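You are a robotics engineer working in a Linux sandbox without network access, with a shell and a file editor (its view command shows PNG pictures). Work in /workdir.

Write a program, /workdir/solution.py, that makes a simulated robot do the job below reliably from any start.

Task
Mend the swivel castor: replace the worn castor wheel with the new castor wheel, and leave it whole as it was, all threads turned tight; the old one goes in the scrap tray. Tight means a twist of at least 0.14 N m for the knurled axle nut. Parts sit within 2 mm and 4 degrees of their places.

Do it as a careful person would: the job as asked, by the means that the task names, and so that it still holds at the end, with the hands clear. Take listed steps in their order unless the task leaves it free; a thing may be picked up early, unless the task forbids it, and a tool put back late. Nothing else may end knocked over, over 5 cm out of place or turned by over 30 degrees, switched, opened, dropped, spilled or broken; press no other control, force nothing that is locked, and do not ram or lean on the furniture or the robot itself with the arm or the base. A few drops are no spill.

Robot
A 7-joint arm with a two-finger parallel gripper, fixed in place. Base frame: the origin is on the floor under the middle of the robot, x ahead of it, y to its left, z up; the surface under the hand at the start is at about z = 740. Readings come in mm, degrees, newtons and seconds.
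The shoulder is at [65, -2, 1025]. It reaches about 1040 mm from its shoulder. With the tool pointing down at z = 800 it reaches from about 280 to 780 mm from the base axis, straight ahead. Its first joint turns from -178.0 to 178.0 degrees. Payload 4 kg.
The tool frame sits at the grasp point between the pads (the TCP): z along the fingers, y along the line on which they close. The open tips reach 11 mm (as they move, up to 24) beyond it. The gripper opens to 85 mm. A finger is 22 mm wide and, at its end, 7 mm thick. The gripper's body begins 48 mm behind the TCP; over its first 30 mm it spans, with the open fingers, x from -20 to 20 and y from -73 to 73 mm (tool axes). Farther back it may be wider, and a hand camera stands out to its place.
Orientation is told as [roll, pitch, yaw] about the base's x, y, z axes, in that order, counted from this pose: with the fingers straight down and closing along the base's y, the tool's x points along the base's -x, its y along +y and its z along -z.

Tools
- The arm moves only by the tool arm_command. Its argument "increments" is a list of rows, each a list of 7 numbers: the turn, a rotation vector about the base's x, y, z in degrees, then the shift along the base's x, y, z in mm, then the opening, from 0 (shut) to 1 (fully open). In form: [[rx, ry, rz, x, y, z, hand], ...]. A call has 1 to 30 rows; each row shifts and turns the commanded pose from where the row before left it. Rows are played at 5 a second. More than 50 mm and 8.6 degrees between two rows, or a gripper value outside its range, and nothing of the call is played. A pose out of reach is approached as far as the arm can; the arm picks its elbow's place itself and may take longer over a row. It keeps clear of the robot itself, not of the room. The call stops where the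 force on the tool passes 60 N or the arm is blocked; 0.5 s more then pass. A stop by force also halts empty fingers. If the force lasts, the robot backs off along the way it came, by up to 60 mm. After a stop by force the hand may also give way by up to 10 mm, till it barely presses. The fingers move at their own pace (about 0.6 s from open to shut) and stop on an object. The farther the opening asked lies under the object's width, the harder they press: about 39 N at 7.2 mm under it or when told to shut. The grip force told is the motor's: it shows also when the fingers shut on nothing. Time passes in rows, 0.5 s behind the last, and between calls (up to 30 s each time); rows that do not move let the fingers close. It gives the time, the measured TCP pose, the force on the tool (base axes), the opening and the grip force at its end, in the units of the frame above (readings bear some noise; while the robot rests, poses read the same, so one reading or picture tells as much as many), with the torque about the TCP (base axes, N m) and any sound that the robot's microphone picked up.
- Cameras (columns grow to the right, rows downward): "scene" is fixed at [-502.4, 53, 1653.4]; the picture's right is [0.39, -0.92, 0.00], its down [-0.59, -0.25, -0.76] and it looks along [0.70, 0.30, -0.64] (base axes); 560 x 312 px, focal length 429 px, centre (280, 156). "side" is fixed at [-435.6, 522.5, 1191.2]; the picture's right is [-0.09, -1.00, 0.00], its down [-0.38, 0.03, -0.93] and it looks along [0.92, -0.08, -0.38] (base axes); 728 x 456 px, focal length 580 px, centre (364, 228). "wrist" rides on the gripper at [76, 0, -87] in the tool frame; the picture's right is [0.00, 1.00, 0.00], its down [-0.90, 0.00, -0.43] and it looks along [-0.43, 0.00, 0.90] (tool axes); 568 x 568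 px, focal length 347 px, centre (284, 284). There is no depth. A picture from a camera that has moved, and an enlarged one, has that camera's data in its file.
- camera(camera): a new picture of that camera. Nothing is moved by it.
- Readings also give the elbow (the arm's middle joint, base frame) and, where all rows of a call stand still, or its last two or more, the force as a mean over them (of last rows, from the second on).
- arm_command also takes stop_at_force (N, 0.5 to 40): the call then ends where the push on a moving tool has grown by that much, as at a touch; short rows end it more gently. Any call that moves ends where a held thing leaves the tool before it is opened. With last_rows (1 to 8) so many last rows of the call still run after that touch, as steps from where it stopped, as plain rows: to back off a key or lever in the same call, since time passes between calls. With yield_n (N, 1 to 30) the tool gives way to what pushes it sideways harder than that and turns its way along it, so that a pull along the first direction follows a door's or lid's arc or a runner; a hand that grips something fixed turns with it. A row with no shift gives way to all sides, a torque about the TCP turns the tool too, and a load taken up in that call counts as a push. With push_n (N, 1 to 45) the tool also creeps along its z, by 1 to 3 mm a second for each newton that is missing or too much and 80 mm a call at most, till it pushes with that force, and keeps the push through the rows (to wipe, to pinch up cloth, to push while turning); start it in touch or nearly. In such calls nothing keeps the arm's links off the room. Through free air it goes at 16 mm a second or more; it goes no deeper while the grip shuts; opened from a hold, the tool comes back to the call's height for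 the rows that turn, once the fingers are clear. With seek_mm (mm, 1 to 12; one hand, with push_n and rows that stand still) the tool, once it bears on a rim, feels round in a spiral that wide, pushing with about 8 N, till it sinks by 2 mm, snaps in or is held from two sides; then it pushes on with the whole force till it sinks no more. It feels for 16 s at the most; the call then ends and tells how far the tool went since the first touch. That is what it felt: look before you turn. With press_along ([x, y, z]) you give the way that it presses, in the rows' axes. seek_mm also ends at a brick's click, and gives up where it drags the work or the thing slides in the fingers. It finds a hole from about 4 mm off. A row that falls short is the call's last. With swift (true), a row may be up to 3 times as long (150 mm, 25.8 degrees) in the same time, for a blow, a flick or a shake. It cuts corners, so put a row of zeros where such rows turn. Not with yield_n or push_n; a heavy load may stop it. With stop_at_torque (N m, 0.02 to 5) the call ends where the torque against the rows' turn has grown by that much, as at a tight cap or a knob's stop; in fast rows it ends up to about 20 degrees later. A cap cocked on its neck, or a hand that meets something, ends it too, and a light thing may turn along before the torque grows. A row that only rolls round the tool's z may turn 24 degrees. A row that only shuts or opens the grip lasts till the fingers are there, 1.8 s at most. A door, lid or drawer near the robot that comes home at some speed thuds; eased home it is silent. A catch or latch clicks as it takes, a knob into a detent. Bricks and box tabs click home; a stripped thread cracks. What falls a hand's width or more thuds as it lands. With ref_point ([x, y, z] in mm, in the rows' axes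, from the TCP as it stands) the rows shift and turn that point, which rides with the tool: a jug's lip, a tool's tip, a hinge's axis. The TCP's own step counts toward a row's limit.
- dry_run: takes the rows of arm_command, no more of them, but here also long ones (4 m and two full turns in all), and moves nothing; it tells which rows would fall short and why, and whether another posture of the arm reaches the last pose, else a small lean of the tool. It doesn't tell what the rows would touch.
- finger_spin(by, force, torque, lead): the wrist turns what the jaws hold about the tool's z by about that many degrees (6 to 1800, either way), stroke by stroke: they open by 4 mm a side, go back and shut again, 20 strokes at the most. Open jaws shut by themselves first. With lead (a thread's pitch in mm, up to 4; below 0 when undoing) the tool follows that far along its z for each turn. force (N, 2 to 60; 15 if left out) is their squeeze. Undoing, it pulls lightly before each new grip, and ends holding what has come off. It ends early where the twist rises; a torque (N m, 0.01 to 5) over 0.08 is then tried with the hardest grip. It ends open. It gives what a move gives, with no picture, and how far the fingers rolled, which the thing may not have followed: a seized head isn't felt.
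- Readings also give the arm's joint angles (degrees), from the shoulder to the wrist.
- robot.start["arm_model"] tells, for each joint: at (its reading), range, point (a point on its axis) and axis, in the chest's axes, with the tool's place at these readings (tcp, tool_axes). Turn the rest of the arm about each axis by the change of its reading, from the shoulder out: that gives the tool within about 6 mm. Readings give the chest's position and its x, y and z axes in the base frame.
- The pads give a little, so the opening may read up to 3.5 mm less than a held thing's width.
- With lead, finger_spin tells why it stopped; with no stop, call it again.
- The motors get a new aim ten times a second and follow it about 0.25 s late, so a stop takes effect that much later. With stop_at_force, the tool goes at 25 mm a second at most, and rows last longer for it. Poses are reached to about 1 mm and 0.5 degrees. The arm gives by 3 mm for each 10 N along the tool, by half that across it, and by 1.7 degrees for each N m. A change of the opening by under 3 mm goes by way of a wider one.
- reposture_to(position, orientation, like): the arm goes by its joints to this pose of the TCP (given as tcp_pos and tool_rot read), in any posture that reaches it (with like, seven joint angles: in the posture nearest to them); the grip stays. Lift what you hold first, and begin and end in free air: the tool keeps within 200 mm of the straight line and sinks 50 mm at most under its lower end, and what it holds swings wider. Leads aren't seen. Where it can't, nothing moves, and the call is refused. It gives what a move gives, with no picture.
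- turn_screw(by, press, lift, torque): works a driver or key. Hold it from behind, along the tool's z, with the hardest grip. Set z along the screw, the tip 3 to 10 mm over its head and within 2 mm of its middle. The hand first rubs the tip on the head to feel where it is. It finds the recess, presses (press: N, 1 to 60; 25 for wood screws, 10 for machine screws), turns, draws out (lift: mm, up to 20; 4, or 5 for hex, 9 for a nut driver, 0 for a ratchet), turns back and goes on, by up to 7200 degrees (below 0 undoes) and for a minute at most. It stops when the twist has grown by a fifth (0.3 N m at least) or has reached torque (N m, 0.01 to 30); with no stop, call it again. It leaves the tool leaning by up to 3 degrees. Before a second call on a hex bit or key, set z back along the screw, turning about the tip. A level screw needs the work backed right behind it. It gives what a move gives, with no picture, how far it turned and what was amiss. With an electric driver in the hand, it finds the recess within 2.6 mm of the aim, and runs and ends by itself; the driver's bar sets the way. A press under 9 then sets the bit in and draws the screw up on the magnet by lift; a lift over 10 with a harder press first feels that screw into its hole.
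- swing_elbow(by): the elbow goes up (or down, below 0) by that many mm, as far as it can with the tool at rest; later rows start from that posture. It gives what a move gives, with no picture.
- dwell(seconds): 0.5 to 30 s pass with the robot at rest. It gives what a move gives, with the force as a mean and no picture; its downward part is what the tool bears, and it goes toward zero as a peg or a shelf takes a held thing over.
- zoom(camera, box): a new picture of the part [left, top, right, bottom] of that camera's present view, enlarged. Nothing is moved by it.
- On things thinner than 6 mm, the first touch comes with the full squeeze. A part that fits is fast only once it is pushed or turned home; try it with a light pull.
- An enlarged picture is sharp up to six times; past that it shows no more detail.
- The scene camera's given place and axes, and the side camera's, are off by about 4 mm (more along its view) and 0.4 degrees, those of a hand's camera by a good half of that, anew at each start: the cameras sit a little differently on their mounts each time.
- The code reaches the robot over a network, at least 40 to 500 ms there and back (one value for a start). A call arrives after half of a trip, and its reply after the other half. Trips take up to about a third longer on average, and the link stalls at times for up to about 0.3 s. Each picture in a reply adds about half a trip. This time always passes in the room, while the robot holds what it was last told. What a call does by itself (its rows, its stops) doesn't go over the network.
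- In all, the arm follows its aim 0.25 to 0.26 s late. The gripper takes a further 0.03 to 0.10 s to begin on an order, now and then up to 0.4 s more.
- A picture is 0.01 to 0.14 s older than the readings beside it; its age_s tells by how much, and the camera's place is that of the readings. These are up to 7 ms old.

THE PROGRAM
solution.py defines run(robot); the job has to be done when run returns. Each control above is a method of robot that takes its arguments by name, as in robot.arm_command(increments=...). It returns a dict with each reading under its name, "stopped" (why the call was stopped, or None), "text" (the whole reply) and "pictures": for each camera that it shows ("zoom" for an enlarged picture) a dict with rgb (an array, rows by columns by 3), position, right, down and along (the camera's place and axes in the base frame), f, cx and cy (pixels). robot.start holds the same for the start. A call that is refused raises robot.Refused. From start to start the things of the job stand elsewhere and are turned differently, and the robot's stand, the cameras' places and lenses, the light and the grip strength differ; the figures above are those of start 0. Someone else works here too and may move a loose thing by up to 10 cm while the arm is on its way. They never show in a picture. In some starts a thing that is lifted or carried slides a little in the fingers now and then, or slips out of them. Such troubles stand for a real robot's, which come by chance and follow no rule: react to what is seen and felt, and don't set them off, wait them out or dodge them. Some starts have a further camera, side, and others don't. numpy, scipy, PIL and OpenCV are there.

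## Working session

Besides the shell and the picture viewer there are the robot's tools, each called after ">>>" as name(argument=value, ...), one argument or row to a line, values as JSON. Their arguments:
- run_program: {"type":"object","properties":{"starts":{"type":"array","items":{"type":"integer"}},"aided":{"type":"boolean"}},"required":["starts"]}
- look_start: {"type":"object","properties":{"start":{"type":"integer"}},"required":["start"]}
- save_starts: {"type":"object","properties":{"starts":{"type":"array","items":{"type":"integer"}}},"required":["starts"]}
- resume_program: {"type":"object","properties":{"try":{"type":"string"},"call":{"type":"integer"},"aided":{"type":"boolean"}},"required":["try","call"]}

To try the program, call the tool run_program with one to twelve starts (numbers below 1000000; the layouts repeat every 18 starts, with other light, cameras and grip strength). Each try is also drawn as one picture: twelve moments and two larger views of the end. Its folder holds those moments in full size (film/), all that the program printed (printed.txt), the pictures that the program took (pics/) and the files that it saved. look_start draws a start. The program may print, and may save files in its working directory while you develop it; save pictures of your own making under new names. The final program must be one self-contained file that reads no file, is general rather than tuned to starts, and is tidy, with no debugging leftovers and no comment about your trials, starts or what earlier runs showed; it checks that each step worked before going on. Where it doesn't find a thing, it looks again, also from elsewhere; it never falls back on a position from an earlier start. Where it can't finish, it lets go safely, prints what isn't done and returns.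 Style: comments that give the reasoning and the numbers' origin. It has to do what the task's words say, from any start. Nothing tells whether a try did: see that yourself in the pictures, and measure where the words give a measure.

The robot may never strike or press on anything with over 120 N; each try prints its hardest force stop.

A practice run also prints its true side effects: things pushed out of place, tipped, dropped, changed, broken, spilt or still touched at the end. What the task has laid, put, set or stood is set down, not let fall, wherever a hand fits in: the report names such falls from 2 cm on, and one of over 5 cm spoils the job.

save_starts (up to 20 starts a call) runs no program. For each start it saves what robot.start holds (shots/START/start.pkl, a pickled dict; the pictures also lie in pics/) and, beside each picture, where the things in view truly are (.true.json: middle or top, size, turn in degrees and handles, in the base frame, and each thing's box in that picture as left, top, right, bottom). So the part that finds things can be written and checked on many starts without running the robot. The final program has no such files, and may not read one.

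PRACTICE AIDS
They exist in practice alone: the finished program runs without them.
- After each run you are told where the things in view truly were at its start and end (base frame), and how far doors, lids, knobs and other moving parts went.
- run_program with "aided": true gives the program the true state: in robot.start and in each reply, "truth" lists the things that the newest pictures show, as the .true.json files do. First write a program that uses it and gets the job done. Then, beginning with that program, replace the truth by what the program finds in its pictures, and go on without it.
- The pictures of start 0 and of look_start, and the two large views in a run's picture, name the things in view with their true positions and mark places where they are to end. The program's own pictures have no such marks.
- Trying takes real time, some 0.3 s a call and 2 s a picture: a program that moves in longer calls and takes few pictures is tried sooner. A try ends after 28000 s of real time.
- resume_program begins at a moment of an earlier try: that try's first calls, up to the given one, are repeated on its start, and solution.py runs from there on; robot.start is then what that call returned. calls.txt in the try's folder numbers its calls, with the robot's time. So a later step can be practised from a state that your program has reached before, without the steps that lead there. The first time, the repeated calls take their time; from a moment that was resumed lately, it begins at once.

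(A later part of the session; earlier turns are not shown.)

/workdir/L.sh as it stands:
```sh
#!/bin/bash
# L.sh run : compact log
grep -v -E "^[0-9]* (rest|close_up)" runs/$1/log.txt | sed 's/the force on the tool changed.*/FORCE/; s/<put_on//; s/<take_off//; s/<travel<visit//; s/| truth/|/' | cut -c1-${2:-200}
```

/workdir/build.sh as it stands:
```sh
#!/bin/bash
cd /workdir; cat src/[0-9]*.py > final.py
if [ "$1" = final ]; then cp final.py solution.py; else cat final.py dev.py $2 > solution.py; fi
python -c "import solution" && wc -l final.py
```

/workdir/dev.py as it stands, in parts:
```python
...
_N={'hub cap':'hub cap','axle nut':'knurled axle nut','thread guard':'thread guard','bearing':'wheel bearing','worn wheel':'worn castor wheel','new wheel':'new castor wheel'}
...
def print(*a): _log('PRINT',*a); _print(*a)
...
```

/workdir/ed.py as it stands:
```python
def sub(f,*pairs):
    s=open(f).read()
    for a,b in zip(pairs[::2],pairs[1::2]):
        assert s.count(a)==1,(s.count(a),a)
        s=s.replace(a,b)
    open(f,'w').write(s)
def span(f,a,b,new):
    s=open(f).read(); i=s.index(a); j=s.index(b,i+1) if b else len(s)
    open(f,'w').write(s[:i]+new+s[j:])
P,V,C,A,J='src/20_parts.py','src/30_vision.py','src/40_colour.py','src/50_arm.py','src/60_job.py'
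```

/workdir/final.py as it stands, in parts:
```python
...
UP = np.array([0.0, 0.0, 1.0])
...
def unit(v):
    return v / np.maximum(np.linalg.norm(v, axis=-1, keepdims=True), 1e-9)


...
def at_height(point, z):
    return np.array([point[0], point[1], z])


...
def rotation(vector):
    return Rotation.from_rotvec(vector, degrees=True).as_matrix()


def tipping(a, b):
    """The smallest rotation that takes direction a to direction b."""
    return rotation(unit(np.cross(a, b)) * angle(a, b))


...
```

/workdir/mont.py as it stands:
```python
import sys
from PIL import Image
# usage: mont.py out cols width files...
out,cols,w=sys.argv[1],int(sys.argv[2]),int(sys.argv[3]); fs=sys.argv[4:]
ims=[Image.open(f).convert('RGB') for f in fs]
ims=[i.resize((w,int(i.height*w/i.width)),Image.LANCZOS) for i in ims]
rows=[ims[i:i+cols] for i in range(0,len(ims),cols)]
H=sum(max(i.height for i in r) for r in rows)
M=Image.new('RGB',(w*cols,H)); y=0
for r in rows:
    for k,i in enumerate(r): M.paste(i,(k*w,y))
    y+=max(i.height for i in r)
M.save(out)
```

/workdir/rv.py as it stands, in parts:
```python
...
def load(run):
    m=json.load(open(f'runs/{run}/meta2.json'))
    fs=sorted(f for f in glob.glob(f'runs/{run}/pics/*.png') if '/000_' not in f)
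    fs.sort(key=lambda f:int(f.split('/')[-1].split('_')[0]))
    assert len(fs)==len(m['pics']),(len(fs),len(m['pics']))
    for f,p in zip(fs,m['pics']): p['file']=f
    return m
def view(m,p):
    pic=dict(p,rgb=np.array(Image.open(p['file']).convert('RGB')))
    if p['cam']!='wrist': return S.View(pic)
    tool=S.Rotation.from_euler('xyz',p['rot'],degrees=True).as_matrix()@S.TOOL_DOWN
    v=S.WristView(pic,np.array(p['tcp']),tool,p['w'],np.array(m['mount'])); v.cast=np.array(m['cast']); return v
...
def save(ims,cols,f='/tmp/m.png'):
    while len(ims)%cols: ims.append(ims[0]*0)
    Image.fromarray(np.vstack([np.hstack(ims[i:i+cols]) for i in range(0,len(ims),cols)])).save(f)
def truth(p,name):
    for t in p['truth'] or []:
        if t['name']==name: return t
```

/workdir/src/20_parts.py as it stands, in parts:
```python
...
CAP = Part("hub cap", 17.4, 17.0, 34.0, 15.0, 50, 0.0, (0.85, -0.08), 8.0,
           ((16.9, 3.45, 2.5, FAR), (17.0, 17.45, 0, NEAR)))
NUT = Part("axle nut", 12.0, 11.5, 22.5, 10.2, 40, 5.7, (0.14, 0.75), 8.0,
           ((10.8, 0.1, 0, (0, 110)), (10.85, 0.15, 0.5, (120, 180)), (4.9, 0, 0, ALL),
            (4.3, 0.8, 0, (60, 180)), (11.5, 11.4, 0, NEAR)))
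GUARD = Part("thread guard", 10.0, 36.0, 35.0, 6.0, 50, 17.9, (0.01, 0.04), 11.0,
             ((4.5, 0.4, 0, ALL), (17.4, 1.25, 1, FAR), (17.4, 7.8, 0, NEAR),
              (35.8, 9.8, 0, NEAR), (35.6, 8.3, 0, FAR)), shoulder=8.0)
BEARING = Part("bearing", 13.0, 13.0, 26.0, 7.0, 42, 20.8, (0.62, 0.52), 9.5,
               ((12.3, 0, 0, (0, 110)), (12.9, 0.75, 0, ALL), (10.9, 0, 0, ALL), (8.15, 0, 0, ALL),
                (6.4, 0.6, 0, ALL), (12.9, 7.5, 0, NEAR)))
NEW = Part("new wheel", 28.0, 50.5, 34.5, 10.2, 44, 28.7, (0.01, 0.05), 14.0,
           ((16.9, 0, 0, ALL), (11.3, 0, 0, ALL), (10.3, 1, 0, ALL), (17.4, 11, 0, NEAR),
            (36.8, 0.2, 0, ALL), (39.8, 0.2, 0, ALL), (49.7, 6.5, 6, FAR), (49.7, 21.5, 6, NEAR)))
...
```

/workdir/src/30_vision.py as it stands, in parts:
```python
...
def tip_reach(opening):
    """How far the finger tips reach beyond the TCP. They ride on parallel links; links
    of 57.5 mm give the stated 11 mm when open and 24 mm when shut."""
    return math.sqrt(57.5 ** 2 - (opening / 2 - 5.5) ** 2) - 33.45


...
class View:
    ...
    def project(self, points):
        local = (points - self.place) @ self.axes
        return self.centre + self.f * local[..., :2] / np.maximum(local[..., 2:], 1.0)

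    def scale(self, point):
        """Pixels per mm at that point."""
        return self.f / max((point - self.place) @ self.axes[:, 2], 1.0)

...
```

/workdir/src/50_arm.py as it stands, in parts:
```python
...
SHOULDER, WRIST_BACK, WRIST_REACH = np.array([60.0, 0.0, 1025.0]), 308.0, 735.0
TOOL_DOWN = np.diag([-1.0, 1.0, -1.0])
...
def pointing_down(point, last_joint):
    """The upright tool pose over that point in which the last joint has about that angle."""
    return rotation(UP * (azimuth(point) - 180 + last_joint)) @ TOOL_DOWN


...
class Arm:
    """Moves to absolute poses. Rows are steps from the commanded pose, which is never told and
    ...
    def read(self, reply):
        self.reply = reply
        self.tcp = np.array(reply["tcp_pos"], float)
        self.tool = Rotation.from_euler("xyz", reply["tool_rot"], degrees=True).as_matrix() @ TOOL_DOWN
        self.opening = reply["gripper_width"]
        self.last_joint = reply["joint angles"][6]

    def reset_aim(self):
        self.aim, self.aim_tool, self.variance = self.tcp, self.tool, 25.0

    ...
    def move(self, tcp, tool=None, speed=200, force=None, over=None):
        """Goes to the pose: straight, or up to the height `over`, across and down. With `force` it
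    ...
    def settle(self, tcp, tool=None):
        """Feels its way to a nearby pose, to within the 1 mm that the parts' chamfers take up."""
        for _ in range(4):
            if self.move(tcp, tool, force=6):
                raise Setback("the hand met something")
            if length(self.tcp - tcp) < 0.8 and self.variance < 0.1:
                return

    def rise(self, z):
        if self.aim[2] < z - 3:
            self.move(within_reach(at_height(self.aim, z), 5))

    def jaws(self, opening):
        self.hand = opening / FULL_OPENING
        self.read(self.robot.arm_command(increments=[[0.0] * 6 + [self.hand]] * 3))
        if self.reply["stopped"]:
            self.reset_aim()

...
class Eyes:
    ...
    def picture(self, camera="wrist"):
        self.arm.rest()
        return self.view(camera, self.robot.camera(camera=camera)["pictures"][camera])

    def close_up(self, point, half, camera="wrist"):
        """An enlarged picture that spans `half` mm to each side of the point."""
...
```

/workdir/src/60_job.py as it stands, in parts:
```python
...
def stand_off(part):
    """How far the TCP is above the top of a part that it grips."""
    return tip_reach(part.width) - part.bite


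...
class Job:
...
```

```bash
cd /workdir && for s in 106 110; do ./L.sh 020_start$s 200 | grep -A22 "PRINT Trying to take off the hub cap: the hub cap has left" | cut -c1-190; echo; done; ./L.sh 020_start109 200 | grep -B14 -m1 "PRINT.*blocked"; ./L.sh 020_start111 200 | grep -A14 "PRINT Trying to take off the thread guard: the thread guard has left"
```

```text
PRINT Trying to take off the hub cap: the hub cap has left the fingers.
79 move<rise<back_off 114.5 [515.1, -3.5, 894.7] [-0.2, 0.1, 96.0] F [0.8, 0.4, -0.2] Tz -0.02 w 0.0 16.3 j7 -93.2 
80 move<rise<search<locate 115.6 [513.8, -2.8, 941.3] [-0.2, 0.2, 96.0] F [-0.9, 0.2, 0.1] Tz -0.01 w 0.0 15.8 j7 -92.7 
81 move<search<locate 117.1 [514.1, -2.7, 1030.4] [0.0, -0.1, 96.5] F [-0.1, -0.5, 0.8] Tz -0.01 w 85.3 0.0 j7 -89.7 
84 picture<sightings<search<locate camera {'camera': 'wrist'}
      sight hub cap (13.666666666666668, 5) no sup 0.36 [592.01  75.12 774.22] tilt 0.0 | [580.0, 50.0, 818.0] [809.0, 827.0] 0
      sight hub cap (13.666666666666668, 45, 35) OK sup 0.64 [583.61  53.33 816.09] tilt 13.7 | [580.0, 50.0, 818.0] [809.0, 827.0] 0
      sight hub cap (13.666666666666668, 5) no sup 0.51 [591.89  78.34 769.67] tilt 0.0 | [580.0, 50.0, 818.0] [809.0, 827.0] 0
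      sight hub cap (13.666666666666668, 45, 35) OK sup 0.84 [574.25  38.46 843.6 ] tilt 28.6 | [580.0, 50.0, 818.0] [809.0, 827.0] 0
      sight hub cap (13.666666666666668, 5) no sup 0.31 [790.84 209.8  765.64] tilt 0.0 | [580.0, 50.0, 818.0] [809.0, 827.0] 0
      sight hub cap (13.666666666666668, 45, 35) no sup 0.51 [792.77 207.31 765.77] tilt 22.4 | [580.0, 50.0, 818.0] [809.0, 827.0] 0
      sight hub cap (13.666666666666668, 5) no sup 0.24 [589.12  87.45 758.82] tilt 0.0 | [580.0, 50.0, 818.0] [809.0, 827.0] 0
      sight hub cap (13.666666666666668, 45, 35) OK sup 0.96 [578.13  47.   812.11] tilt 50.5 | [580.0, 50.0, 818.0] [809.0, 827.0] 0
93 move<search<locate 128.8 [581.4, 21.6, 957.5] [0.3, 0.0, 96.5] F [0.3, -0.5, -0.2] Tz 0.0 w 85.3 0.1 j7 -94.4 
      sight hub cap (5, 3, 8, 0.6) OK sup 0.66 [572.9   49.43 815.18] tilt 49.0 | [580.0, 50.0, 818.0] [809.0, 827.0] 0
97 move<visit<locate 136.2 [542.0, 39.6, 870.3] [-9.6, -41.4, 48.7] F [0.0, 0.5, 0.1] Tz 0.0 w 50.4 0.0 j7 -85.9 ['the upper arm leant on something, up to 40 N', 'hardest press of base, trun
PRINT Trying to take off the hub cap: the arm stopped short: stopped in row 12: the arm was blocked (upper arm on something outside); the commanded pose is now the measured one.
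98 move<rise<back_off 137.1 [542.1, 38.5, 895.5] [-9.6, -41.4, 48.6] F [0.0, -0.5, 0.0] Tz 0.02 w 50.4 0.1 j7 -86.7 ['hardest press of base, trunk or arm so far: 39 N', 'stops so far: 1']
99 move<visit<locate 139.1 [541.3, 48.8, 884.8] [-9.9, -43.0, 46.7] F [0.5, -0.5, 0.2] Tz 0.02 w 50.4 0.0 j7 -87.6 ['the upper arm leant on something, up to 40 N', 'hardest press of base, tr
PRINT Trying to take off the hub cap: the arm stopped short: stopped in row 2: the arm was blocked (upper arm on something outside); the commanded pose is now the measured one.
100 move<rise<back_off 140.0 [540.9, 49.2, 895.6] [-9.9, -43.0, 46.7] F [-0.2, 0.0, -0.2] Tz 0.0 w 50.4 0.0 j7 -88.0 ['hardest press of base, trunk or arm so far: 40 N', 'stops so far: 2']
101 move<visit<locate 141.9 [543.8, 59.4, 894.0] [-12.2, -44.2, 47.9] F [0.2, 0.1, 0.0] Tz -0.04 w 50.4 0.1 j7 -88.8 ['the upper arm leant on something, up to 104 N', 'hardest press of base,
PRINT Trying to take off the hub cap: the arm stopped short: stopped in row 2: the arm was blocked (upper arm on something outside); the commanded pose is now the measured one.

PRINT Trying to take off the hub cap: the hub cap has left the fingers.
81 move<rise<back_off 97.4 [508.9, 82.8, 896.0] [-0.2, 0.0, 89.9] F [0.1, -1.0, -0.1] Tz 0.02 w 0.3 21.6 j7 -91.1 
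82 move<rise<search<locate 98.3 [508.9, 83.4, 940.9] [-0.2, 0.0, 89.8] F [0.1, 1.2, -0.6] Tz 0.03 w 0.3 21.8 j7 -92.4 
83 move<search<locate 99.5 [508.2, 83.0, 1029.8] [0.2, 0.1, 90.0] F [0.5, -0.3, -0.1] Tz 0.02 w 85.2 0.1 j7 -94.0 
86 picture<sightings<search<locate camera {'camera': 'wrist'}
      sight hub cap (13.666666666666668, 5) no sup 0.42 [534.22  -0.4  774.41] tilt 0.0 | [530.0, 0.0, 818.0] [809.0, 827.0] 0
      sight hub cap (13.666666666666668, 45, 35) OK sup 0.88 [526.04  -2.32 807.77] tilt 34.6 | [530.0, 0.0, 818.0] [809.0, 827.0] 0
      sight hub cap (13.666666666666668, 5) no sup 0.34 [771.05  33.24 766.91] tilt 0.0 | [530.0, 0.0, 818.0] [809.0, 827.0] 0
      sight hub cap (13.666666666666668, 45, 35) no sup 0.43 [735.18  36.1  832.44] tilt 48.6 | [530.0, 0.0, 818.0] [809.0, 827.0] 0
      sight hub cap (13.666666666666668, 5) no sup 0.26 [530.88   5.86 769.03] tilt 0.0 | [530.0, 0.0, 818.0] [809.0, 827.0] 0
      sight hub cap (13.666666666666668, 45, 35) OK sup 0.87 [529.44   5.51 807.75] tilt 33.1 | [530.0, 0.0, 818.0] [809.0, 827.0] 0
      sight hub cap (13.666666666666668, 5) no sup 0.00 [460.54 266.04 756.61] tilt 0.0 | [530.0, 0.0, 818.0] [809.0, 827.0] 0
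      sight hub cap (13.666666666666668, 45, 35) no sup 0.22 [467.36 273.49 724.28] tilt 35.1 | [530.0, 0.0, 818.0] [809.0, 827.0] 0
95 move<search<locate 109.5 [526.4, -28.2, 958.9] [0.3, 0.1, 90.0] F [-0.4, -0.5, 0.4] Tz 0.01 w 85.2 0.0 j7 -77.8 
      sight hub cap (5, 3, 8, 0.6) OK sup 0.68 [522.78   0.05 816.01] tilt 50.0 | [530.0, 0.0, 818.0] [809.0, 827.0] 0
98 move<visit<locate 114.9 [488.8, -14.8, 864.3] [-11.8, -46.5, 38.3] F [-0.3, -0.3, -0.1] Tz 0.0 w 50.4 0.1 j7 6.6 ['out of reach, approached as far as the arm can: row 12 (row 12: joint 4 
PRINT Trying to take off the hub cap: the arm stopped short: out of reach.
99 move<rise<back_off 115.7 [489.8, -14.7, 896.8] [-11.8, -46.5, 38.3] F [0.0, 0.4, -0.3] Tz 0.0 w 50.4 0.0 j7 -3.6 
100 move<visit<locate 116.8 [487.6, -14.5, 882.1] [-11.3, -47.9, 36.7] F [-0.3, -0.1, 0.4] Tz -0.02 w 50.4 0.0 j7 11.2 ['out of reach, approached as far as the arm can: row 1 (row 1: joint 4
PRINT Trying to take off the hub cap: the arm stopped short: out of reach.
101 move<rise<back_off 117.6 [487.5, -14.2, 895.2] [-11.3, -47.9, 36.7] F [0.4, 0.4, -0.3] Tz -0.02 w 50.4 0.1 j7 6.7 
102 move<visit<locate 118.9 [487.8, -14.0, 881.9] [-11.2, -48.3, 36.1] F [-0.5, -0.4, -0.2] Tz -0.01 w 50.4 0.1 j7 32.0 ['out of reach, approached as far as the arm can: row 1 (row 1: joint 
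PRINT Trying to take off the hub cap: the arm stopped short: out of reach.

PRINT Trying to take off the thread guard: the thread guard is nowhere to be seen.
281 move<search<locate 501.1 [467.1, -114.8, 1029.6] [-0.1, 0.0, -94.3] F [-0.2, 0.1, -0.4] Tz 0.02 w 85.5 0.2 j7 53.0 
283 picture<sightings<search<locate camera {'camera': 'wrist'}
      sight thread guard (20.0, 5) no sup 0.32 [700.32 -60.96 770.52] tilt 0.0 | [674.0, -56.0, 811.0] [777.0, 846.0] 37
      sight thread guard (20.0, 45, 35) OK sup 0.84 [670.79 -58.63 816.54] tilt 36.4 | [674.0, -56.0, 811.0] [777.0, 846.0] 37
      sight thread guard (20.0, 5) no sup 0.00 [ 232.45 -285.79  763.12] tilt 0.0 | [674.0, -56.0, 811.0] [777.0, 846.0] 37
      sight thread guard (20.0, 45, 35) no sup 0.00 [ 292.33 -231.68  847.03] tilt 23.7 | [674.0, -56.0, 811.0] [777.0, 846.0] 37
      sight thread guard (20.0, 5) no sup 0.00 [465.21  36.81 761.99] tilt 0.0 | [674.0, -56.0, 811.0] [777.0, 846.0] 37
      sight thread guard (20.0, 45, 35) no sup 0.00 [467.3   27.67 838.34] tilt 2.9 | [674.0, -56.0, 811.0] [777.0, 846.0] 37
      sight thread guard (20.0, 5) no sup 0.16 [688.52 -18.4  743.75] tilt 0.0 | [674.0, -56.0, 811.0] [777.0, 846.0] 37
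      sight thread guard (20.0, 45, 35) no sup 0.29 [669.92 -26.95 758.35] tilt 46.9 | [674.0, -56.0, 811.0] [777.0, 846.0] 37
292 move<search<locate 510.4 [669.7, -33.2, 957.1] [-0.2, 0.0, -94.2] F [-0.7, 0.7, 0.0] Tz -0.03 w 85.5 0.0 j7 59.8 
      sight thread guard (5, 3, 8, 0.6) OK sup 0.89 [672.01 -57.74 815.68] tilt 37.0 | [674.0, -56.0, 811.0] [777.0, 846.0] 37
296 move<visit<locate 516.8 [656.1, -61.1, 871.9] [17.6, 29.0, -101.3] F [4.41, 9.75, -0.52] Tz 0.09 w 50.4 0.0 j7 45.2 ['the upper arm leant on something, up to 77 N', 'hardest press of base, trunk o
PRINT Trying to take off the thread guard: the arm stopped short: stopped in row 9: the arm was blocked (upper arm on something outside); the commanded pose is now the measured one.
PRINT Trying to take off the thread guard: the thread guard has left the fingers.
143 move<rise<back_off 376.4 [675.0, -69.8, 895.6] [-0.3, 0.0, 90.6] F [-0.5, -0.2, -1.4] Tz 0.01 w 0.0 22.7 j7 -73.6 
144 move<rise<search<locate 377.4 [675.8, -69.3, 940.7] [-0.2, 0.1, 90.6] F [-1.2, 0.3, -0.2] Tz -0.02 w 0.0 22.5 j7 -74.5 
145 move<search<locate 379.4 [676.4, -67.9, 1030.5] [0.3, 0.1, 90.6] F [0.5, 0.4, 0.3] Tz -0.01 w 85.2 0.0 j7 -76.7 
147 picture<sightings<search<locate camera {'camera': 'wrist'}
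      sight thread guard (20.0, 5) no sup 0.15 [822.9  -37.21 726.63] tilt 0.0 | [730.0, 0.0, 803.0] [798.0, 808.0] 0
      sight thread guard (20.0, 45, 35) no sup 0.23 [796.58 -45.84 809.91] tilt 39.5 | [730.0, 0.0, 803.0] [798.0, 808.0] 0
      sight thread guard (20.0, 5) no sup 0.16 [962.59 114.   740.  ] tilt 0.0 | [730.0, 0.0, 803.0] [798.0, 808.0] 0
      sight thread guard (20.0, 45, 35) no sup 0.39 [931.62 138.84 751.56] tilt 44.3 | [730.0, 0.0, 803.0] [798.0, 808.0] 0
      sight thread guard (20.0, 5) no sup 0.17 [955.36  55.87 757.39] tilt 0.0 | [730.0, 0.0, 803.0] [798.0, 808.0] 0
      sight thread guard (20.0, 45, 35) no sup 0.45 [907.52  22.23 794.01] tilt 41.7 | [730.0, 0.0, 803.0] [798.0, 808.0] 0
      sight thread guard (20.0, 5) no sup 0.12 [ 522.11 -215.15  763.69] tilt 0.0 | [730.0, 0.0, 803.0] [798.0, 808.0] 0
      sight thread guard (20.0, 45, 35) no sup 0.08 [ 514.7  -211.59  817.36] tilt 38.0 | [730.0, 0.0, 803.0] [798.0, 808.0] 0
156 move<search<locate 388.5 [669.9, -187.6, 1032.0] [0.2, -0.2, 90.7] F [-0.5, 0.2, 0.4] Tz 0.01 w 85.2 0.1 j7 -67.1 
159 picture<sightings<search<locate camera {'camera': 'wrist'}
```

```bash
cd /workdir && python - <<'EOF'
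from rv import *
ims=[]
for s,name in((101,'worn castor wheel'),(103,'worn castor wheel'),(109,'thread guard'),(108,'thread guard'),(102,'hub cap'),(105,'hub cap')):
    m=load(f'020_start{s}')
    ps=[p for p in m['pics'] if p['file'].endswith('wrist.png') and 'sightings' in p['who'] and truth(p,name) and truth(p,name)['tilt']>30]
    for p in (ps[0],ps[min(2,len(ps)-1)]):
        v=view(m,p); c=np.array(truth(p,name)['centre']); u=v.project(c); h=int(v.scale(c)*(85 if 'cap' not in name else 50))
        im=cv2.getRectSubPix(v.rgb,(2*h,2*h),tuple(u)); ims.append(cv2.resize(im,(330,330),interpolation=cv2.INTER_CUBIC))
save(ims,4)
EOF
```

```text
(no output)
```

View /tmp/m.png

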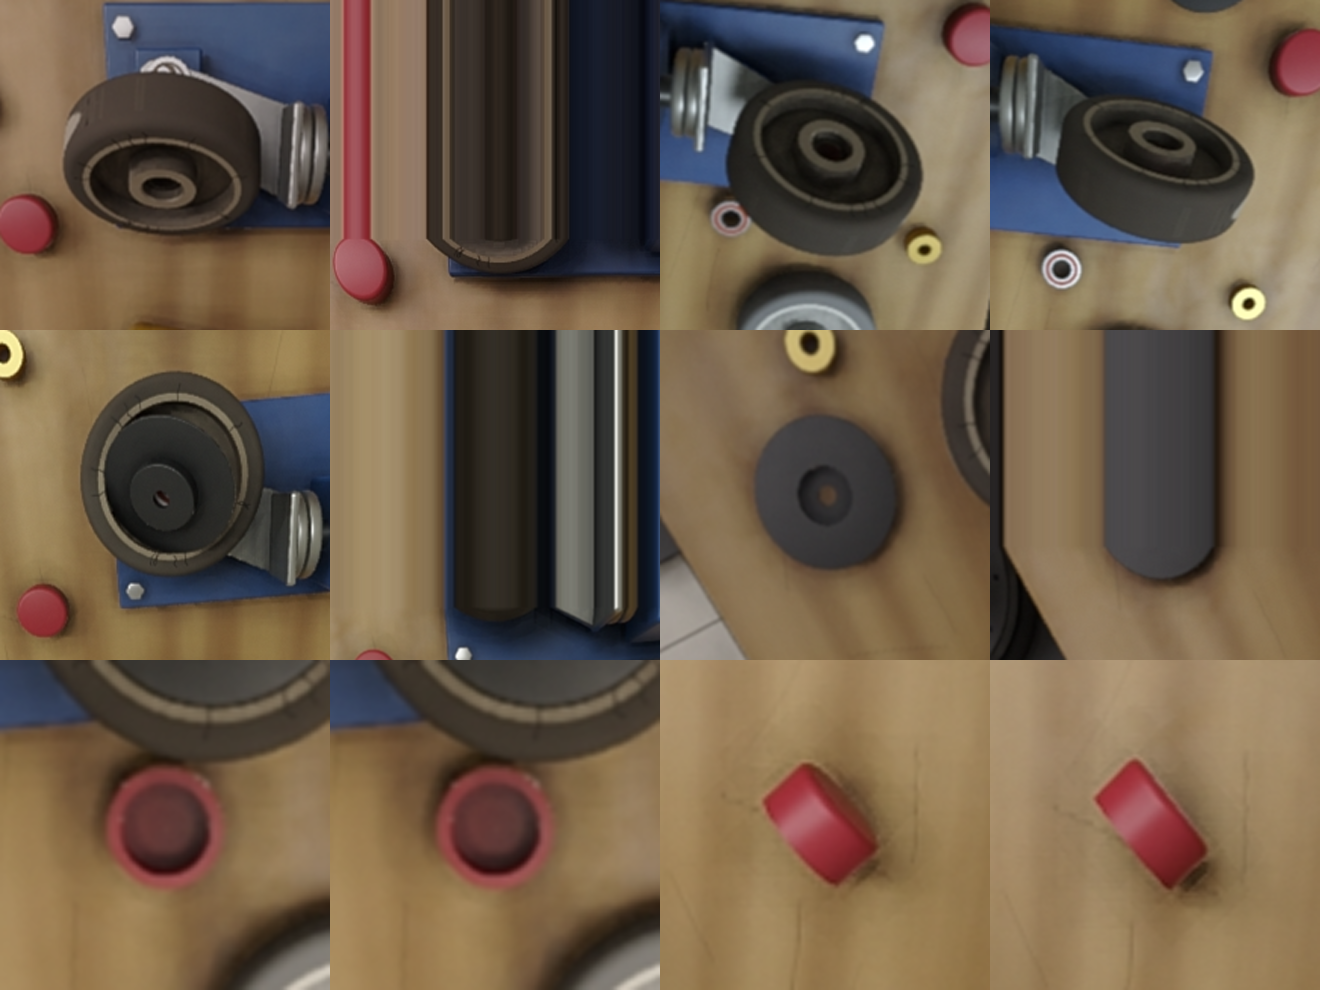

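```bash
cd /workdir && ls runs/020_start106/film runs/020_start105/film | tr '\n' ' '; python mont.py /tmp/m.png 2 640 $(ls runs/020_start106/film/* | sed -n '8p;12p') $(ls runs/020_start109/film/* | sed -n '6p;12p') ; python - <<'EOF'
import pickle
s=pickle.load(open('shots/16/start.pkl','rb'))
import pprint; pprint.pprint(s['arm_model'],width=170,compact=True)
for i in range(18):
    s=pickle.load(open(f'shots/{i}/start.pkl','rb')); print(i,s['tcp_pos'],s['tool_rot'],s['joint angles'],s['elbow'])
EOF
```

```text
runs/020_start105/film: 00_0s.png 01_16s.png 02_34s.png 03_47s.png 04_69s.png 05_87s.png 06_101s.png 07_121s.png 08_143s.png 09_159s.png 10_188s.png 11_214s.png  runs/020_start106/film: 00_0s.png 01_10s.png 02_27s.png 03_39s.png 04_51s.png 05_64s.png 06_83s.png 07_93s.png 08_106s.png 09_118s.png 10_144s.png 11_155s.png {'at': [31.25, 17.35, -9.02, 77.98, 2.7, 84.87, 139.89],
 'axis': [[0.0, 0.0, 1.0], [-0.5187, 0.8549, 0.0], [-0.255, -0.1547, -0.9545], [-0.6403, 0.7667, 0.0468], [-0.7618, -0.6416, 0.0892], [-0.6442, 0.7649, -0.0001],
          [-0.0002, -0.0001, 1.0]],
 'point': [[60.0, 0.0, -128.4], [62.8, -4.6, 0.0], [119.7, 22.5, 200.8], [169.3, 59.9, 401.9], [324.0, 198.6, 383.6], [404.6, 266.7, 374.2], [404.5, 266.8, 206.7]],
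 'range': [[-175.0, 175.0], [-126.0, 126.0], [-175.0, 175.0], [2.0, 145.0], [-175.0, 175.0], [-117.0, 117.0], [-175.0, 175.0]],
 'slides': [False, False, False, False, False, False, False],
 'tcp': [404.5, 266.8, 64.7],
 'tool_axes': [[-1.0, 0.0001, -0.0002], [0.0001, 1.0, 0.0001], [0.0002, 0.0001, -1.0]]}
0 [205.6, 408.8, 1047.3] [0.0, 0.0, 0.0] [69.6, 17.6, -0.8, 85.1, 0.3, 77.3, 109.5] [111.2, 119.2, 1428.6]
1 [406.1, 215.3, 1109.8] [0.0, 0.0, 0.0] [14.9, 14.3, -22.6, 79.4, 5.5, 87.4, 142.9] [159.3, 20.3, 1433.8]
2 [446.8, 109.9, 1119.2] [0.0, -0.1, 0.0] [-26.3, 22.0, -63.6, 78.0, 19.6, 91.6, 145.1] [191.7, -74.2, 1416.3]
3 [454.4, 68.9, 1070.2] [0.0, 0.0, 0.0] [-34.0, 23.6, -64.7, 86.3, 21.4, 83.6, 148.8] [191.7, -100.3, 1412.9]
4 [436.7, 143.8, 1059.9] [0.0, 0.0, 0.0] [-21.6, 23.6, -62.2, 87.4, 21.0, 81.7, 138.3] [208.1, -68.5, 1414.1]
5 [487.1, -241.2, 1069.0] [0.0, 0.0, 0.0] [-8.8, 26.8, 35.4, 71.2, -15.1, 86.6, -138.0] [251.0, -35.5, 1398.4]
6 [451.3, 97.0, 1095.1] [0.0, 0.0, 0.0] [-33.5, 30.3, -79.7, 81.8, 29.8, 91.8, 136.5] [228.0, -121.5, 1390.9]
7 [363.0, 252.6, 1057.7] [0.0, 0.0, 0.0] [28.9, 12.7, -13.5, 90.3, 3.0, 77.4, 137.3] [142.3, 38.9, 1438.3]
8 [37.2, 458.2, 1038.3] [0.0, 0.0, 0.0] [91.6, 21.3, -1.5, 81.5, 0.6, 77.3, 86.8] [61.4, 153.3, 1418.7]
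9 [411.8, -204.7, 1114.6] [0.0, 0.0, 0.0] [-9.1, 13.1, 28.1, 80.0, -6.1, 88.4, -143.2] [154.2, -18.7, 1433.6]
10 [421.7, 183.2, 1070.0] [0.0, 0.0, 0.0] [1.8, 16.1, -33.4, 86.0, 8.9, 80.6, 144.4] [171.9, -1.9, 1428.2]
11 [482.1, 251.2, 1038.4] [0.0, 0.0, 0.0] [18.0, 27.2, -20.9, 74.2, 9.5, 80.2, 141.7] [243.7, 54.5, 1400.7]
12 [525.7, 79.7, 1016.5] [0.0, -0.1, 0.0] [-21.8, 33.2, -54.0, 80.5, 26.8, 79.6, 147.6] [266.8, -93.1, 1379.1]
13 [263.3, 268.8, 1109.7] [0.0, 0.0, 0.0] [52.5, 3.2, -0.2, 91.5, 0.0, 85.3, 127.4] [78.9, 15.1, 1444.4]
14 [499.2, -48.1, 1073.8] [0.0, 0.0, 0.1] [16.4, 19.2, 33.1, 80.5, -10.4, 83.3, -163.5] [198.8, 35.4, 1423.1]
15 [527.1, -121.2, 1010.3] [0.0, 0.0, 0.1] [12.4, 29.1, 44.1, 81.6, -20.3, 77.4, -147.5] [268.0, 38.8, 1390.5]
16 [404.6, 266.9, 1089.6] [0.0, 0.0, 0.0] [31.2, 17.4, -9.0, 78.0, 2.7, 84.9, 139.9] [170.8, 58.4, 1425.3]
17 [458.3, -292.5, 1062.9] [0.0, -0.1, 0.1] [-19.5, 26.5, 28.7, 71.2, -12.5, 85.1, -133.3] [239.2, -71.4, 1400.7]
```

View /tmp/m.png

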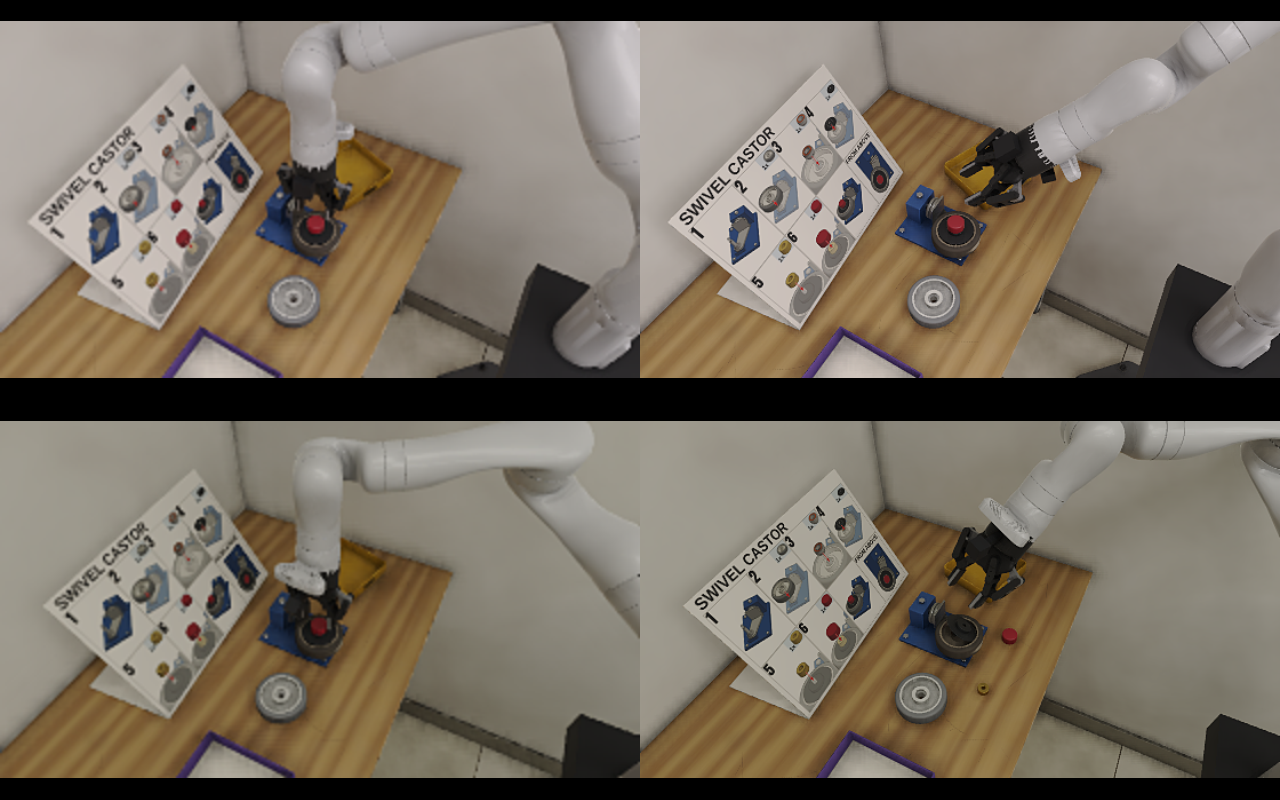

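```bash
cd /workdir && cat > x1.py <<'EOF'

def run(robot):
    arm=Arm(robot)
    def st(n):
        r=arm.reply; w=arm.tcp-WRIST_BACK*arm.tool[:,2]; side=unit(np.cross(UP,w-SHOULDER))
        print(n,r['clock'],r['tcp_pos'],r['tool_rot'],np.round(r['joint angles']).astype(int),'elbow',np.round(r['elbow']),'off %.0f'%((np.array(r['elbow'])-SHOULDER)@side),(r['stopped'] or '')[:60])
    st('start')
    arm.read(robot.swing_elbow(by=300)); st('swing'); print(arm.reply['text'][-250:])
    arm.read(robot.swing_elbow(by=300)); st('swing'); print(arm.reply['text'][-150:])
    arm.reset_aim()
    p=np.array([540,30,900.])
    for name,d in (('left',[0,1,0]),('leftback',[-.5,.87,0]),('leftfwd',[.4,.92,0])):
        d=unit(np.array(d,float)); up=np.c_[-d,np.cross(-UP,-d),-UP]
        arm.move(p,up); st('up')
        print(robot.dry_run(increments=[[*(np.cross(UP,d)*55),0,0,-120,1]])['text'][:200])
        try:
            for a in (28,55):
                arm.move(p,rotation(np.cross(UP,d)*a)@up); st(name+str(a))
                arm.read(robot.swing_elbow(by=300)); st('  swing')
        except Exception as e: print(e)
        arm.move(p,up)
    r=robot.dry_run(increments=[[0,-50,0,0,0,0,1],[0,0,0,600,0,-120,1]]); print(r)
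EOF
./build.sh dev x1.py; grep -n "scrap" runs/017_start6/log.txt | sed -n 18,19p | cut -c1-120
```

```text
1119 final.py
251:165 move<set_down<scrap 414.6 [600.9, -257.5, 788.5] [-0.1, 0.1, -94.1] F [0.2, 0.0, -0.6] Tz -0.02 w 34.2 23.1 j7 9
252:166 move<set_down<scrap 416.2 [600.9, -256.7, 784.9] [0.0, 0.1, -94.1] F [-0.3, 0.5, 0.6] Tz 0.0 w 34.2 22.4 j7 99.0
```

>>> resume_program(
  try="017_start6",
  call=327,
  aided=true,
)

```text
start 6: the program ran to its end; ended at 822 s after 24 calls; force stops 0; side effects: none; picture: runs/021_start6/film.png
truly, at the start (base frame, mm): new castor wheel middle [534.0, 93.0, 754.0], turned -94.0 degrees; thread guard middle [630.0, -50.0, 803.0], turned -90.0 degrees; hub cap middle [630.0, -50.0, 817.0], turned -90.0 degrees; worn castor wheel middle [630.0, -50.0, 783.0], turned -90.0 degrees; castor scrap top [600.0, -264.0, 744.0], turned -87.0 degrees; purple gift box middle [630.0, 305.0, 757.0], turned -90.0 degrees
truly, at the end (base frame, mm): new castor wheel middle [630.0, -50.0, 783.0], turned -93.0 degrees; thread guard middle [630.0, -50.0, 803.0], turned -90.0 degrees; hub cap middle [630.0, -50.0, 817.0], turned -90.0 degrees; worn castor wheel middle [601.0, -257.0, 758.0], turned -90.0 degrees; castor scrap top [600.0, -264.0, 744.0], turned -87.0 degrees; purple gift box middle [630.0, 305.0, 757.0], turned -90.0 degrees; scrap tray middle [600.0, -264.0, 756.0], turned -87.0 degrees; castor leaflet middle [929.0, -49.0, 873.0], turned -87.0 degrees
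7 [540.2, 29.3, 900.0] [0.1, 28.0, 120.0] [  24   30    5  104   35   47 -104] elbow [ 251.   81. 1389.] off 9 
leftback55 809.1 [540.1, 30.2, 899.9] [-0.3, 54.8, 119.9] [  48   41   20  110   58   52 -138] elbow [ 250.  200. 1343.] off 55 
  swing 810.5 [539.7, 29.5, 899.2] [-0.2, 54.9, 119.9] [  39   40    5  109   64   60 -144] elbow [ 275.  164. 1348.] off 11 
up 814.6 [539.2, 29.6, 900.4] [-0.2, -0.1, 66.3] [  -1   32   -7   92    4   56 -121] elbow [ 279.   -9. 1384.] off -23 
every row is in reach
leftfwd28 816.5 [540.0, 30.0, 899.8] [0.3, 28.1, 66.5] [  18   44    2   76   20   80 -137] elbow [ 336.   84. 1326.] off 1 
  swing 817.4 [540.0, 29.8, 899.9] [0.3, 28.1, 66.5] [  18   44    2   76   20   80 -137] elbow [ 336.   84. 1326.] off 1 
leftfwd55 818.9 [540.0, 29.6, 900.4] [-0.3, 54.7, 66.3] [  28   60    9   60   29  101 -139] elbow [ 386.  166. 1235.] off 18 
  swing 819.8 [540.1, 29.9, 899.2] [0.3, 55.1, 66.7] [  28   60    9   60   29  102 -139] elbow [ 388.  168. 1231.] off 19 
{'stopped': None, 'text': 'would fall short: row 2 (row 2: joint 4 at its end (1 is at the shoulder); short by 108.0 mm and 0.0 degrees; no clear posture reaches the last pose from here)', 'would fall short': 'row 2 (row 2: joint 4 at its end (1 is at the shoulder); short by 108.0 mm and 0.0 degrees; no clear posture reaches the last pose from here)', 'truth': [{'name': 'new castor wheel', 'centre': [630.0, -50.0, 783.0], 'size': [101.0, 101.0, 28.0], 'yaw': -93.0, 'tilt': 0, 'foot_top_z': [769.0, 797.0]}, {'name': 'thread guard', 'centre': [630.0, -50.0, 803.0], 'size': [72.0, 72.0, 10.0], 'yaw': -90.0, 'tilt': 0, 'foot_top_z': [798.0, 808.0]}, {'name': 'hub cap', 'centre': [630.0, -50.0, 817.0], 'size': [34.0, 34.0, 18.0], 'yaw': -90.0, 'tilt': 0, 'foot_top_z': [808.0, 826.0]}, {'name':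 'worn castor wheel', 'centre': [601.0, -257.0, 758.0], 'size': [101.0, 101.0, 28.0], 'yaw': -90.0, 'tilt': 0, 'foot_top_z': [744.0, 772.0]}, {'name': 'castor scrap', 'top': [600.0, -264.0, 744.0], 'size': [144.0, 144.0], 'yaw': -87.0}, {'name': 'purple gift box', 'centre': [630.0, 305.0, 757.0], 'size': [174.0, 174.0, 35.0], 'yaw': -90.0, 'tilt': 0, 'foot_top_z': [740.0, 775.0]}, {'name': 'scrap tray', 'centre': [600.0, -264.0, 756.0], 'size': [150.0, 150.0, 32.0], 'yaw': -87.0, 'tilt': 0, 'foot_top_z': [740.0, 772.0]}, {'name': 'castor leaflet', 'centre': [929.0, -49.0, 873.0], 'size': [420.0, 193.0, 265.0], 'yaw': -87.0, 'tilt': 0, 'foot_top_z': [740.0, 1005.0]}], 'pictures': {}}
```

```bash
cd /workdir && head -32 runs/021_start6/printed.txt | cut -c1-200; grep -i "out of reach" runs/020_start100/log.txt | head -1 | cut -c1-330; ./L.sh 020_start108 200 | grep -B8 -m1 "PRINT.*out of reach" | cut -c1-330
```

```text
start 788.4 [629.2, -50.3, 956.6] [0.2, 0.1, -93.9] [-16  42 -23  65  15  76  81] elbow [ 326.  -83. 1343.] off -59 
swing 789.7 [629.2, -50.6, 956.2] [0.1, 0.1, -94.0] [-11  40 -12  66   8  75  86] elbow [ 325.  -60. 1347.] off -36 
rce: 0.0
joint angles: [-11.4, 40.3, -12.3, 65.5, 8.2, 74.9, 85.8]
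elbow: [324.9, -60.4, 1347.3]
out of reach, approached as far as the arm can: row 1
chest position: [0.0, -0.0, 1024.9]
chest axes: [[1.0, 0.0, 0.0], [0.0, 1.0, 0.0], [0.0, 0.0, 1.0]]
swing 790.6 [629.3, -50.6, 956.1] [0.1, 0.1, -94.0] [-11  40 -12  66   8  75  86] elbow [ 325.  -60. 1347.] off -36 
 of reach, approached as far as the arm can: row 1
chest position: [0.0, -0.0, 1024.9]
chest axes: [[1.0, 0.0, 0.0], [0.0, 1.0, 0.0], [0.0, 0.0, 1.0]]
up 795.8 [539.3, 30.4, 898.9] [-0.2, 0.0, 90.1] [ 23  33  31  94 -19  58 -76] elbow [ 278.   85. 1373.] off 71 
every row is in reach
left28 797.4 [540.0, 29.9, 899.2] [-0.2, 27.8, 89.8] [ 45  43  44  90  -1  61 -99] elbow [ 269.  200. 1329.] off 117 
  swing 799.1 [539.9, 29.9, 899.1] [-0.1, 27.8, 89.8] [  31   38   18   89   18   63 -115] elbow [ 287.  128. 1356.] off 43 
left55 800.5 [539.8, 29.7, 900.6] [0.3, 55.0, 90.2] [  44   52   25   82   30   76 -128] elbow [ 303.  229. 1279.] off 74 
  swing 801.7 [539.6, 30.0, 900.6] [0.4, 55.0, 90.3] [  40   52   18   82   34   79 -132] elbow [ 314.  212. 1285.] off 54 
up 805.2 [540.0, 30.1, 900.0] [0.1, 0.2, 120.0] [ -3  32 -10  92   6  57 -69] elbow [ 282.  -14. 1384.] off -29 
every row is in reach
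leftback28 806.8 [539.1, 29.3, 900.0] [0.1, 27.9, 120.0] [  24   30    5  104   35   47 -104] elbow [ 251.   81. 1389.] off 9 
  swing 807.7 [540.2, 29.3, 900.0] [0.1, 28.0, 120.0] [  24   30    5  104   35   47 -104] elbow [ 251.   81. 1389.] off 9 
leftback55 809.1 [540.1, 30.2, 899.9] [-0.3, 54.8, 119.9] [  48   41   20  110   58   52 -138] elbow [ 250.  200. 1343.] off 55 
  swing 810.5 [539.7, 29.5, 899.2] [-0.2, 54.9, 119.9] [  39   40    5  109   64   60 -144] elbow [ 275.  164. 1348.] off 11 
up 814.6 [539.2, 29.6, 900.4] [-0.2, -0.1, 66.3] [  -1   32   -7   92    4   56 -121] elbow [ 279.   -9. 1384.] off -23 
every row is in reach
leftfwd28 816.5 [540.0, 30.0, 899.8] [0.3, 28.1, 66.5] [  18   44    2   76   20   80 -137] elbow [ 336.   84. 1326.] off 1 
  swing 817.4 [540.0, 29.8, 899.9] [0.3, 28.1, 66.5] [  18   44    2   76   20   80 -137] elbow [ 336.   84. 1326.] off 1 
leftfwd55 818.9 [540.0, 29.6, 900.4] [-0.3, 54.7, 66.3] [  28   60    9   60   29  101 -139] elbow [ 386.  166. 1235.] off 18 
  swing 819.8 [540.1, 29.9, 899.2] [0.3, 55.1, 66.7] [  28   60    9   60   29  102 -139] elbow [ 388.  168. 1231.] off 19 
{'stopped': None, 'text': 'would fall short: row 2 (row 2: joint 4 at its end (1 is at the shoulder); short by 108.0 mm and 0.0 degrees; no clear posture reaches the last pose from here)', 'would fall
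96 move<visit<locate<take_off 124.5 [361.1, 656.1, 861.7] [-0.2, 0.1, 144.0] F [-0.3, 1.0, -0.4] Tz 0.01 w 50.4 0.0 j7 -99.3 ['out of reach, approached as far as the arm can: row 7 (row 7: joint 4 at its end (1 is at the shoulder); short by 30.0 mm and 0.0 degrees)']
      sight thread guard (20.0, 45, 35) no sup 0.23 [315.5  256.97 725.89] tilt 41.2 | [287.0, 365.0, 745.0] [740.0, 750.0] 180
      sight thread guard (20.0, 5) no sup 0.00 [105.01 194.89 750.22] tilt 0.0 | [287.0, 365.0, 745.0] [740.0, 750.0] 180
      sight thread guard (20.0, 45, 35) no sup 0.00 [ 97.38 157.63 849.9 ] tilt 30.7 | [287.0, 365.0, 745.0] [740.0, 750.0] 180
      sight thread guard (20.0, 5) no sup 0.09 [450.53 211.96 725.38] tilt 0.0 | [287.0, 365.0, 745.0] [740.0, 750.0] 180
      sight thread guard (20.0, 45, 35) no sup 0.16 [435.55 205.44 767.45] tilt 55.2 | [287.0, 365.0, 745.0] [740.0, 750.0] 180
      sight thread guard (20.0, 5) no sup 0.00 [ 465.51 -303.48  751.83] tilt 0.0 | [287.0, 365.0, 745.0] [740.0, 750.0] 180
      sight thread guard (20.0, 45, 35) no sup 0.00 [ 413.   -254.32  810.03] tilt 33.1 | [287.0, 365.0, 745.0] [740.0, 750.0] 180
470 move<search<locate 700.6 [145.7, 2.6, 1031.0] [0.0, -0.2, -26.2] F [-0.2, 0.6, -0.3] Tz -0.02 w 85.1 0.1 j7 153.2 ["out of reach, approached as far as the arm can: row 1 (row 1: the arm would meet
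PRINT Trying to take off the thread guard: the arm stopped short: out of reach.
```

```bash
cd /workdir && cat > x1.py <<'EOF'

def _body(robot):
    job=Job(robot); arm,eyes=job.arm,job.eyes
    m=_json.load(open('/workdir/runs/017_start6/meta2.json')) if False else dict(mount=MOUNT,cast=CAST,top=TOP)
    eyes.mount=np.array(m['mount']); eyes.cast=np.array(m['cast']); job.top=np.array(m['top'])
    eyes.frames={c:robot.camera(camera=c)['pictures'][c] for c in('wrist','scene')}
    def tuck(): arm.read(robot.swing_elbow(by=300))
    d=unit(np.array([-.45,.89,0])); up=np.c_[-d,np.cross(-UP,-d),-UP]; ax=np.cross(UP,d)
    arm.rise(960); arm.move(np.array([600,0,1030.]),up); tuck(); eyes.picture()
    for part,delta in((NEW,18),(GUARD,18),(CAP,35),(NUT,35),(BEARING,35)):
      try:
        c=np.array(_T[_N[part.name]]['centre']); top=at_height(c,740+part.height)
        arm.hand=(part.opening+3)/85
        t=rotation(-ax*delta)@up
        arm.move(at_height(c,900),up); arm.move(at_height(c,900),t)
        tip=top-(part.bite-11*math.sin(math.radians(delta)))*UP
        g=tip-tip_reach(part.width)*t[:,2]
        arm.move(g+40*UP); arm.move(g,force=5); arm.jaws(0); print(part.name,arm.opening)
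        arm.move(at_height(c,900)); arm.move(at_height(c,900),up); tuck()
        arm.move(at_height(c,900),rotation(ax*45)@up); tuck()
        arm.move(at_height(c,900),rotation(ax*88)@up); tuck()
        arm.move(at_height(c,830)); arm.move(at_height(c,795),force=5)
        arm.jaws(70); arm.move(arm.aim+20*d+70*UP); arm.move(at_height(c,900),rotation(ax*45)@up); tuck();arm.move(at_height(c,960),up); tuck(); eyes.picture()
      except Setback as e: print(part.name,e); arm.jaws(70); arm.rise(900)
    for part in (NEW,GUARD,CAP,NUT,BEARING):
        t=_T[_N[part.name]]; print(t)
        c=np.array(t['centre'])
        for j in(-90,0,90):
          try:
            arm.hand=.8; arm.move(at_height(c,830),pointing_down(c,j),over=870); eyes.close_up(c,part.radius+12)
          except Setback as e: print(e)
_run=_body
EOF
python - <<'EOF' >> x1.py
import json; m=json.load(open('runs/017_start6/meta2.json')); print('MOUNT,CAST,TOP=',(m['mount'],m['cast'],m['top']))
EOF
./build.sh dev x1.py; grep -n "confirm<scrap" runs/017_start6/log.txt | cut -c1-120
```

```text
1119 final.py
254:168 move<visit<confirm<scrap 418.4 [599.6, -259.0, 820.6] [0.1, 0.1, -94.1] F [0.4, -0.3, -0.6] Tz -0.03 w 44.2 0.0 
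255:169 rest<close_up<look<visit<confirm<scrap 419.5 [599.1, -258.9, 820.8] [0.0, 0.1, -94.1] F [0.18, -0.06, -0.04] Tz 
256:170 rest<close_up<look<visit<confirm<scrap 420.6 [599.2, -258.9, 820.8] [0.0, 0.1, -94.1] F [0.08, 0.2, -0.01] Tz 0.
257:171 close_up<look<visit<confirm<scrap zoom {'camera': 'wrist', 'box': [141, 155, 437, 451]}
```

>>> resume_program(
  try="017_start6",
  call=168,
  aided=true,
)

```text
start 6: the program ran to its end; ended at 644 s after 151 calls; force stops 0; side effects: none; picture: runs/022_start6/film.png
truly, at the start (base frame, mm): new castor wheel middle [534.0, 93.0, 754.0], turned -94.0 degrees; thread guard middle [630.0, -50.0, 803.0], turned -90.0 degrees; hub cap middle [630.0, -50.0, 817.0], turned -90.0 degrees; worn castor wheel middle [630.0, -50.0, 783.0], turned -90.0 degrees; castor scrap top [600.0, -264.0, 744.0], turned -87.0 degrees; purple gift box middle [630.0, 305.0, 757.0], turned -90.0 degrees
truly, at the end (base frame, mm): new castor wheel middle [531.0, -3.0, 755.0], turned -106.0 degrees; wheel bearing middle [720.0, 40.0, 747.0], turned -90.0 degrees; thread guard middle [466.0, -31.0, 745.0], turned -85.0 degrees; knurled axle nut middle [462.0, -101.0, 746.0], turned -172.0 degrees; hub cap middle [658.0, 61.0, 749.0], turned -90.0 degrees; worn castor wheel middle [601.0, -257.0, 758.0], turned -90.0 degrees; castor scrap top [600.0, -264.0, 744.0], turned -87.0 degrees; castor leaflet middle [929.0, -49.0, 873.0], turned -87.0 degrees; purple gift box middle [631.0, 307.0, 757.0], turned -90.0 degrees; scrap tray middle [600.0, -264.0, 756.0], turned -87.0 degrees
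new wheel 34.2
thread guard 0.0
hub cap 0.2
axle nut 0.0
bearing the arm stopped short: out of reach
{'name': 'new castor wheel', 'centre': [531.0, -3.0, 755.0], 'size': [101.0, 101.0, 28.0], 'yaw': -106.0, 'tilt': 2, 'foot_top_z': [739.0, 771.0]}
{'name': 'thread guard', 'centre': [466.0, -31.0, 745.0], 'size': [72.0, 72.0, 10.0], 'yaw': -85.0, 'tilt': 0, 'foot_top_z': [740.0, 750.0]}
{'name': 'hub cap', 'centre': [658.0, 61.0, 749.0], 'size': [34.0, 34.0, 18.0], 'yaw': -90.0, 'tilt': 0, 'foot_top_z': [740.0, 757.0]}
{'name': 'knurled axle nut', 'centre': [462.0, -101.0, 746.0], 'size': [23.0, 23.0, 12.0], 'yaw': -172.0, 'tilt': 0, 'foot_top_z': [740.0, 752.0]}
{'name': 'wheel bearing', 'centre': [720.0, 40.0, 747.0], 'size': [26.0, 26.0, 13.0], 'yaw': -90.0, 'tilt': 0, 'foot_top_z': [740.0, 753.0]}
calls 151 clock 643.8 grip 23.6
```

```bash
cd /workdir && python - <<'EOF'
from ed import *
span('x1.py','    d=unit(','_run=_body','''    up=arm.tool; cam=np.array(eyes.frames['scene']['position']); print(cam)
    arm.rise(960); arm.move(np.array([600,0,1030.]),up); tuck(); eyes.picture(); home=dict(position=arm.reply['tcp_pos'],orientation=arm.reply['tool_rot'],like=arm.reply['joint angles'])
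    for part in(NEW,BEARING,NUT,GUARD):
        c=np.array(_T[_N[part.name]]['centre']); top=at_height(c,740+part.height); g=top+stand_off(part)*UP
        arm.hand=(part.opening)/85
        arm.move(g+40*UP,up,over=880); arm.move(g,force=5); arm.settle(g); arm.jaws(0); print(part.name,arm.opening)
        arm.move(np.array([600,0,1030.]),over=900)
        ok=0
        for dist in (600,700,800,900):
          p=cam+dist*np.array(eyes.frames['scene']['along'])
          for roll in (0,90,180,270):
            z=unit(unit(cam-p)-.45*UP); t=rotation(z*roll)@tipping(-UP,z)@up
            try:
                arm.read(robot.reposture_to(position=p.tolist(),orientation=Rotation.from_matrix(t@TOOL_DOWN.T).as_euler('xyz',degrees=True).tolist())); ok=1; break
            except robot.Refused as e: pass
          if ok: break
        print(ok,dist,roll,arm.opening)
        eyes.close_up(arm.tcp+20*arm.tool[:,2],30,'scene')
        arm.read(robot.reposture_to(**home)); arm.reset_aim()
        arm.move(g+20*UP,up,over=880); arm.move(g-3*UP,force=4); arm.jaws(part.opening)
''')
EOF
./build.sh dev x1.py
```

```text
1119 final.py
```

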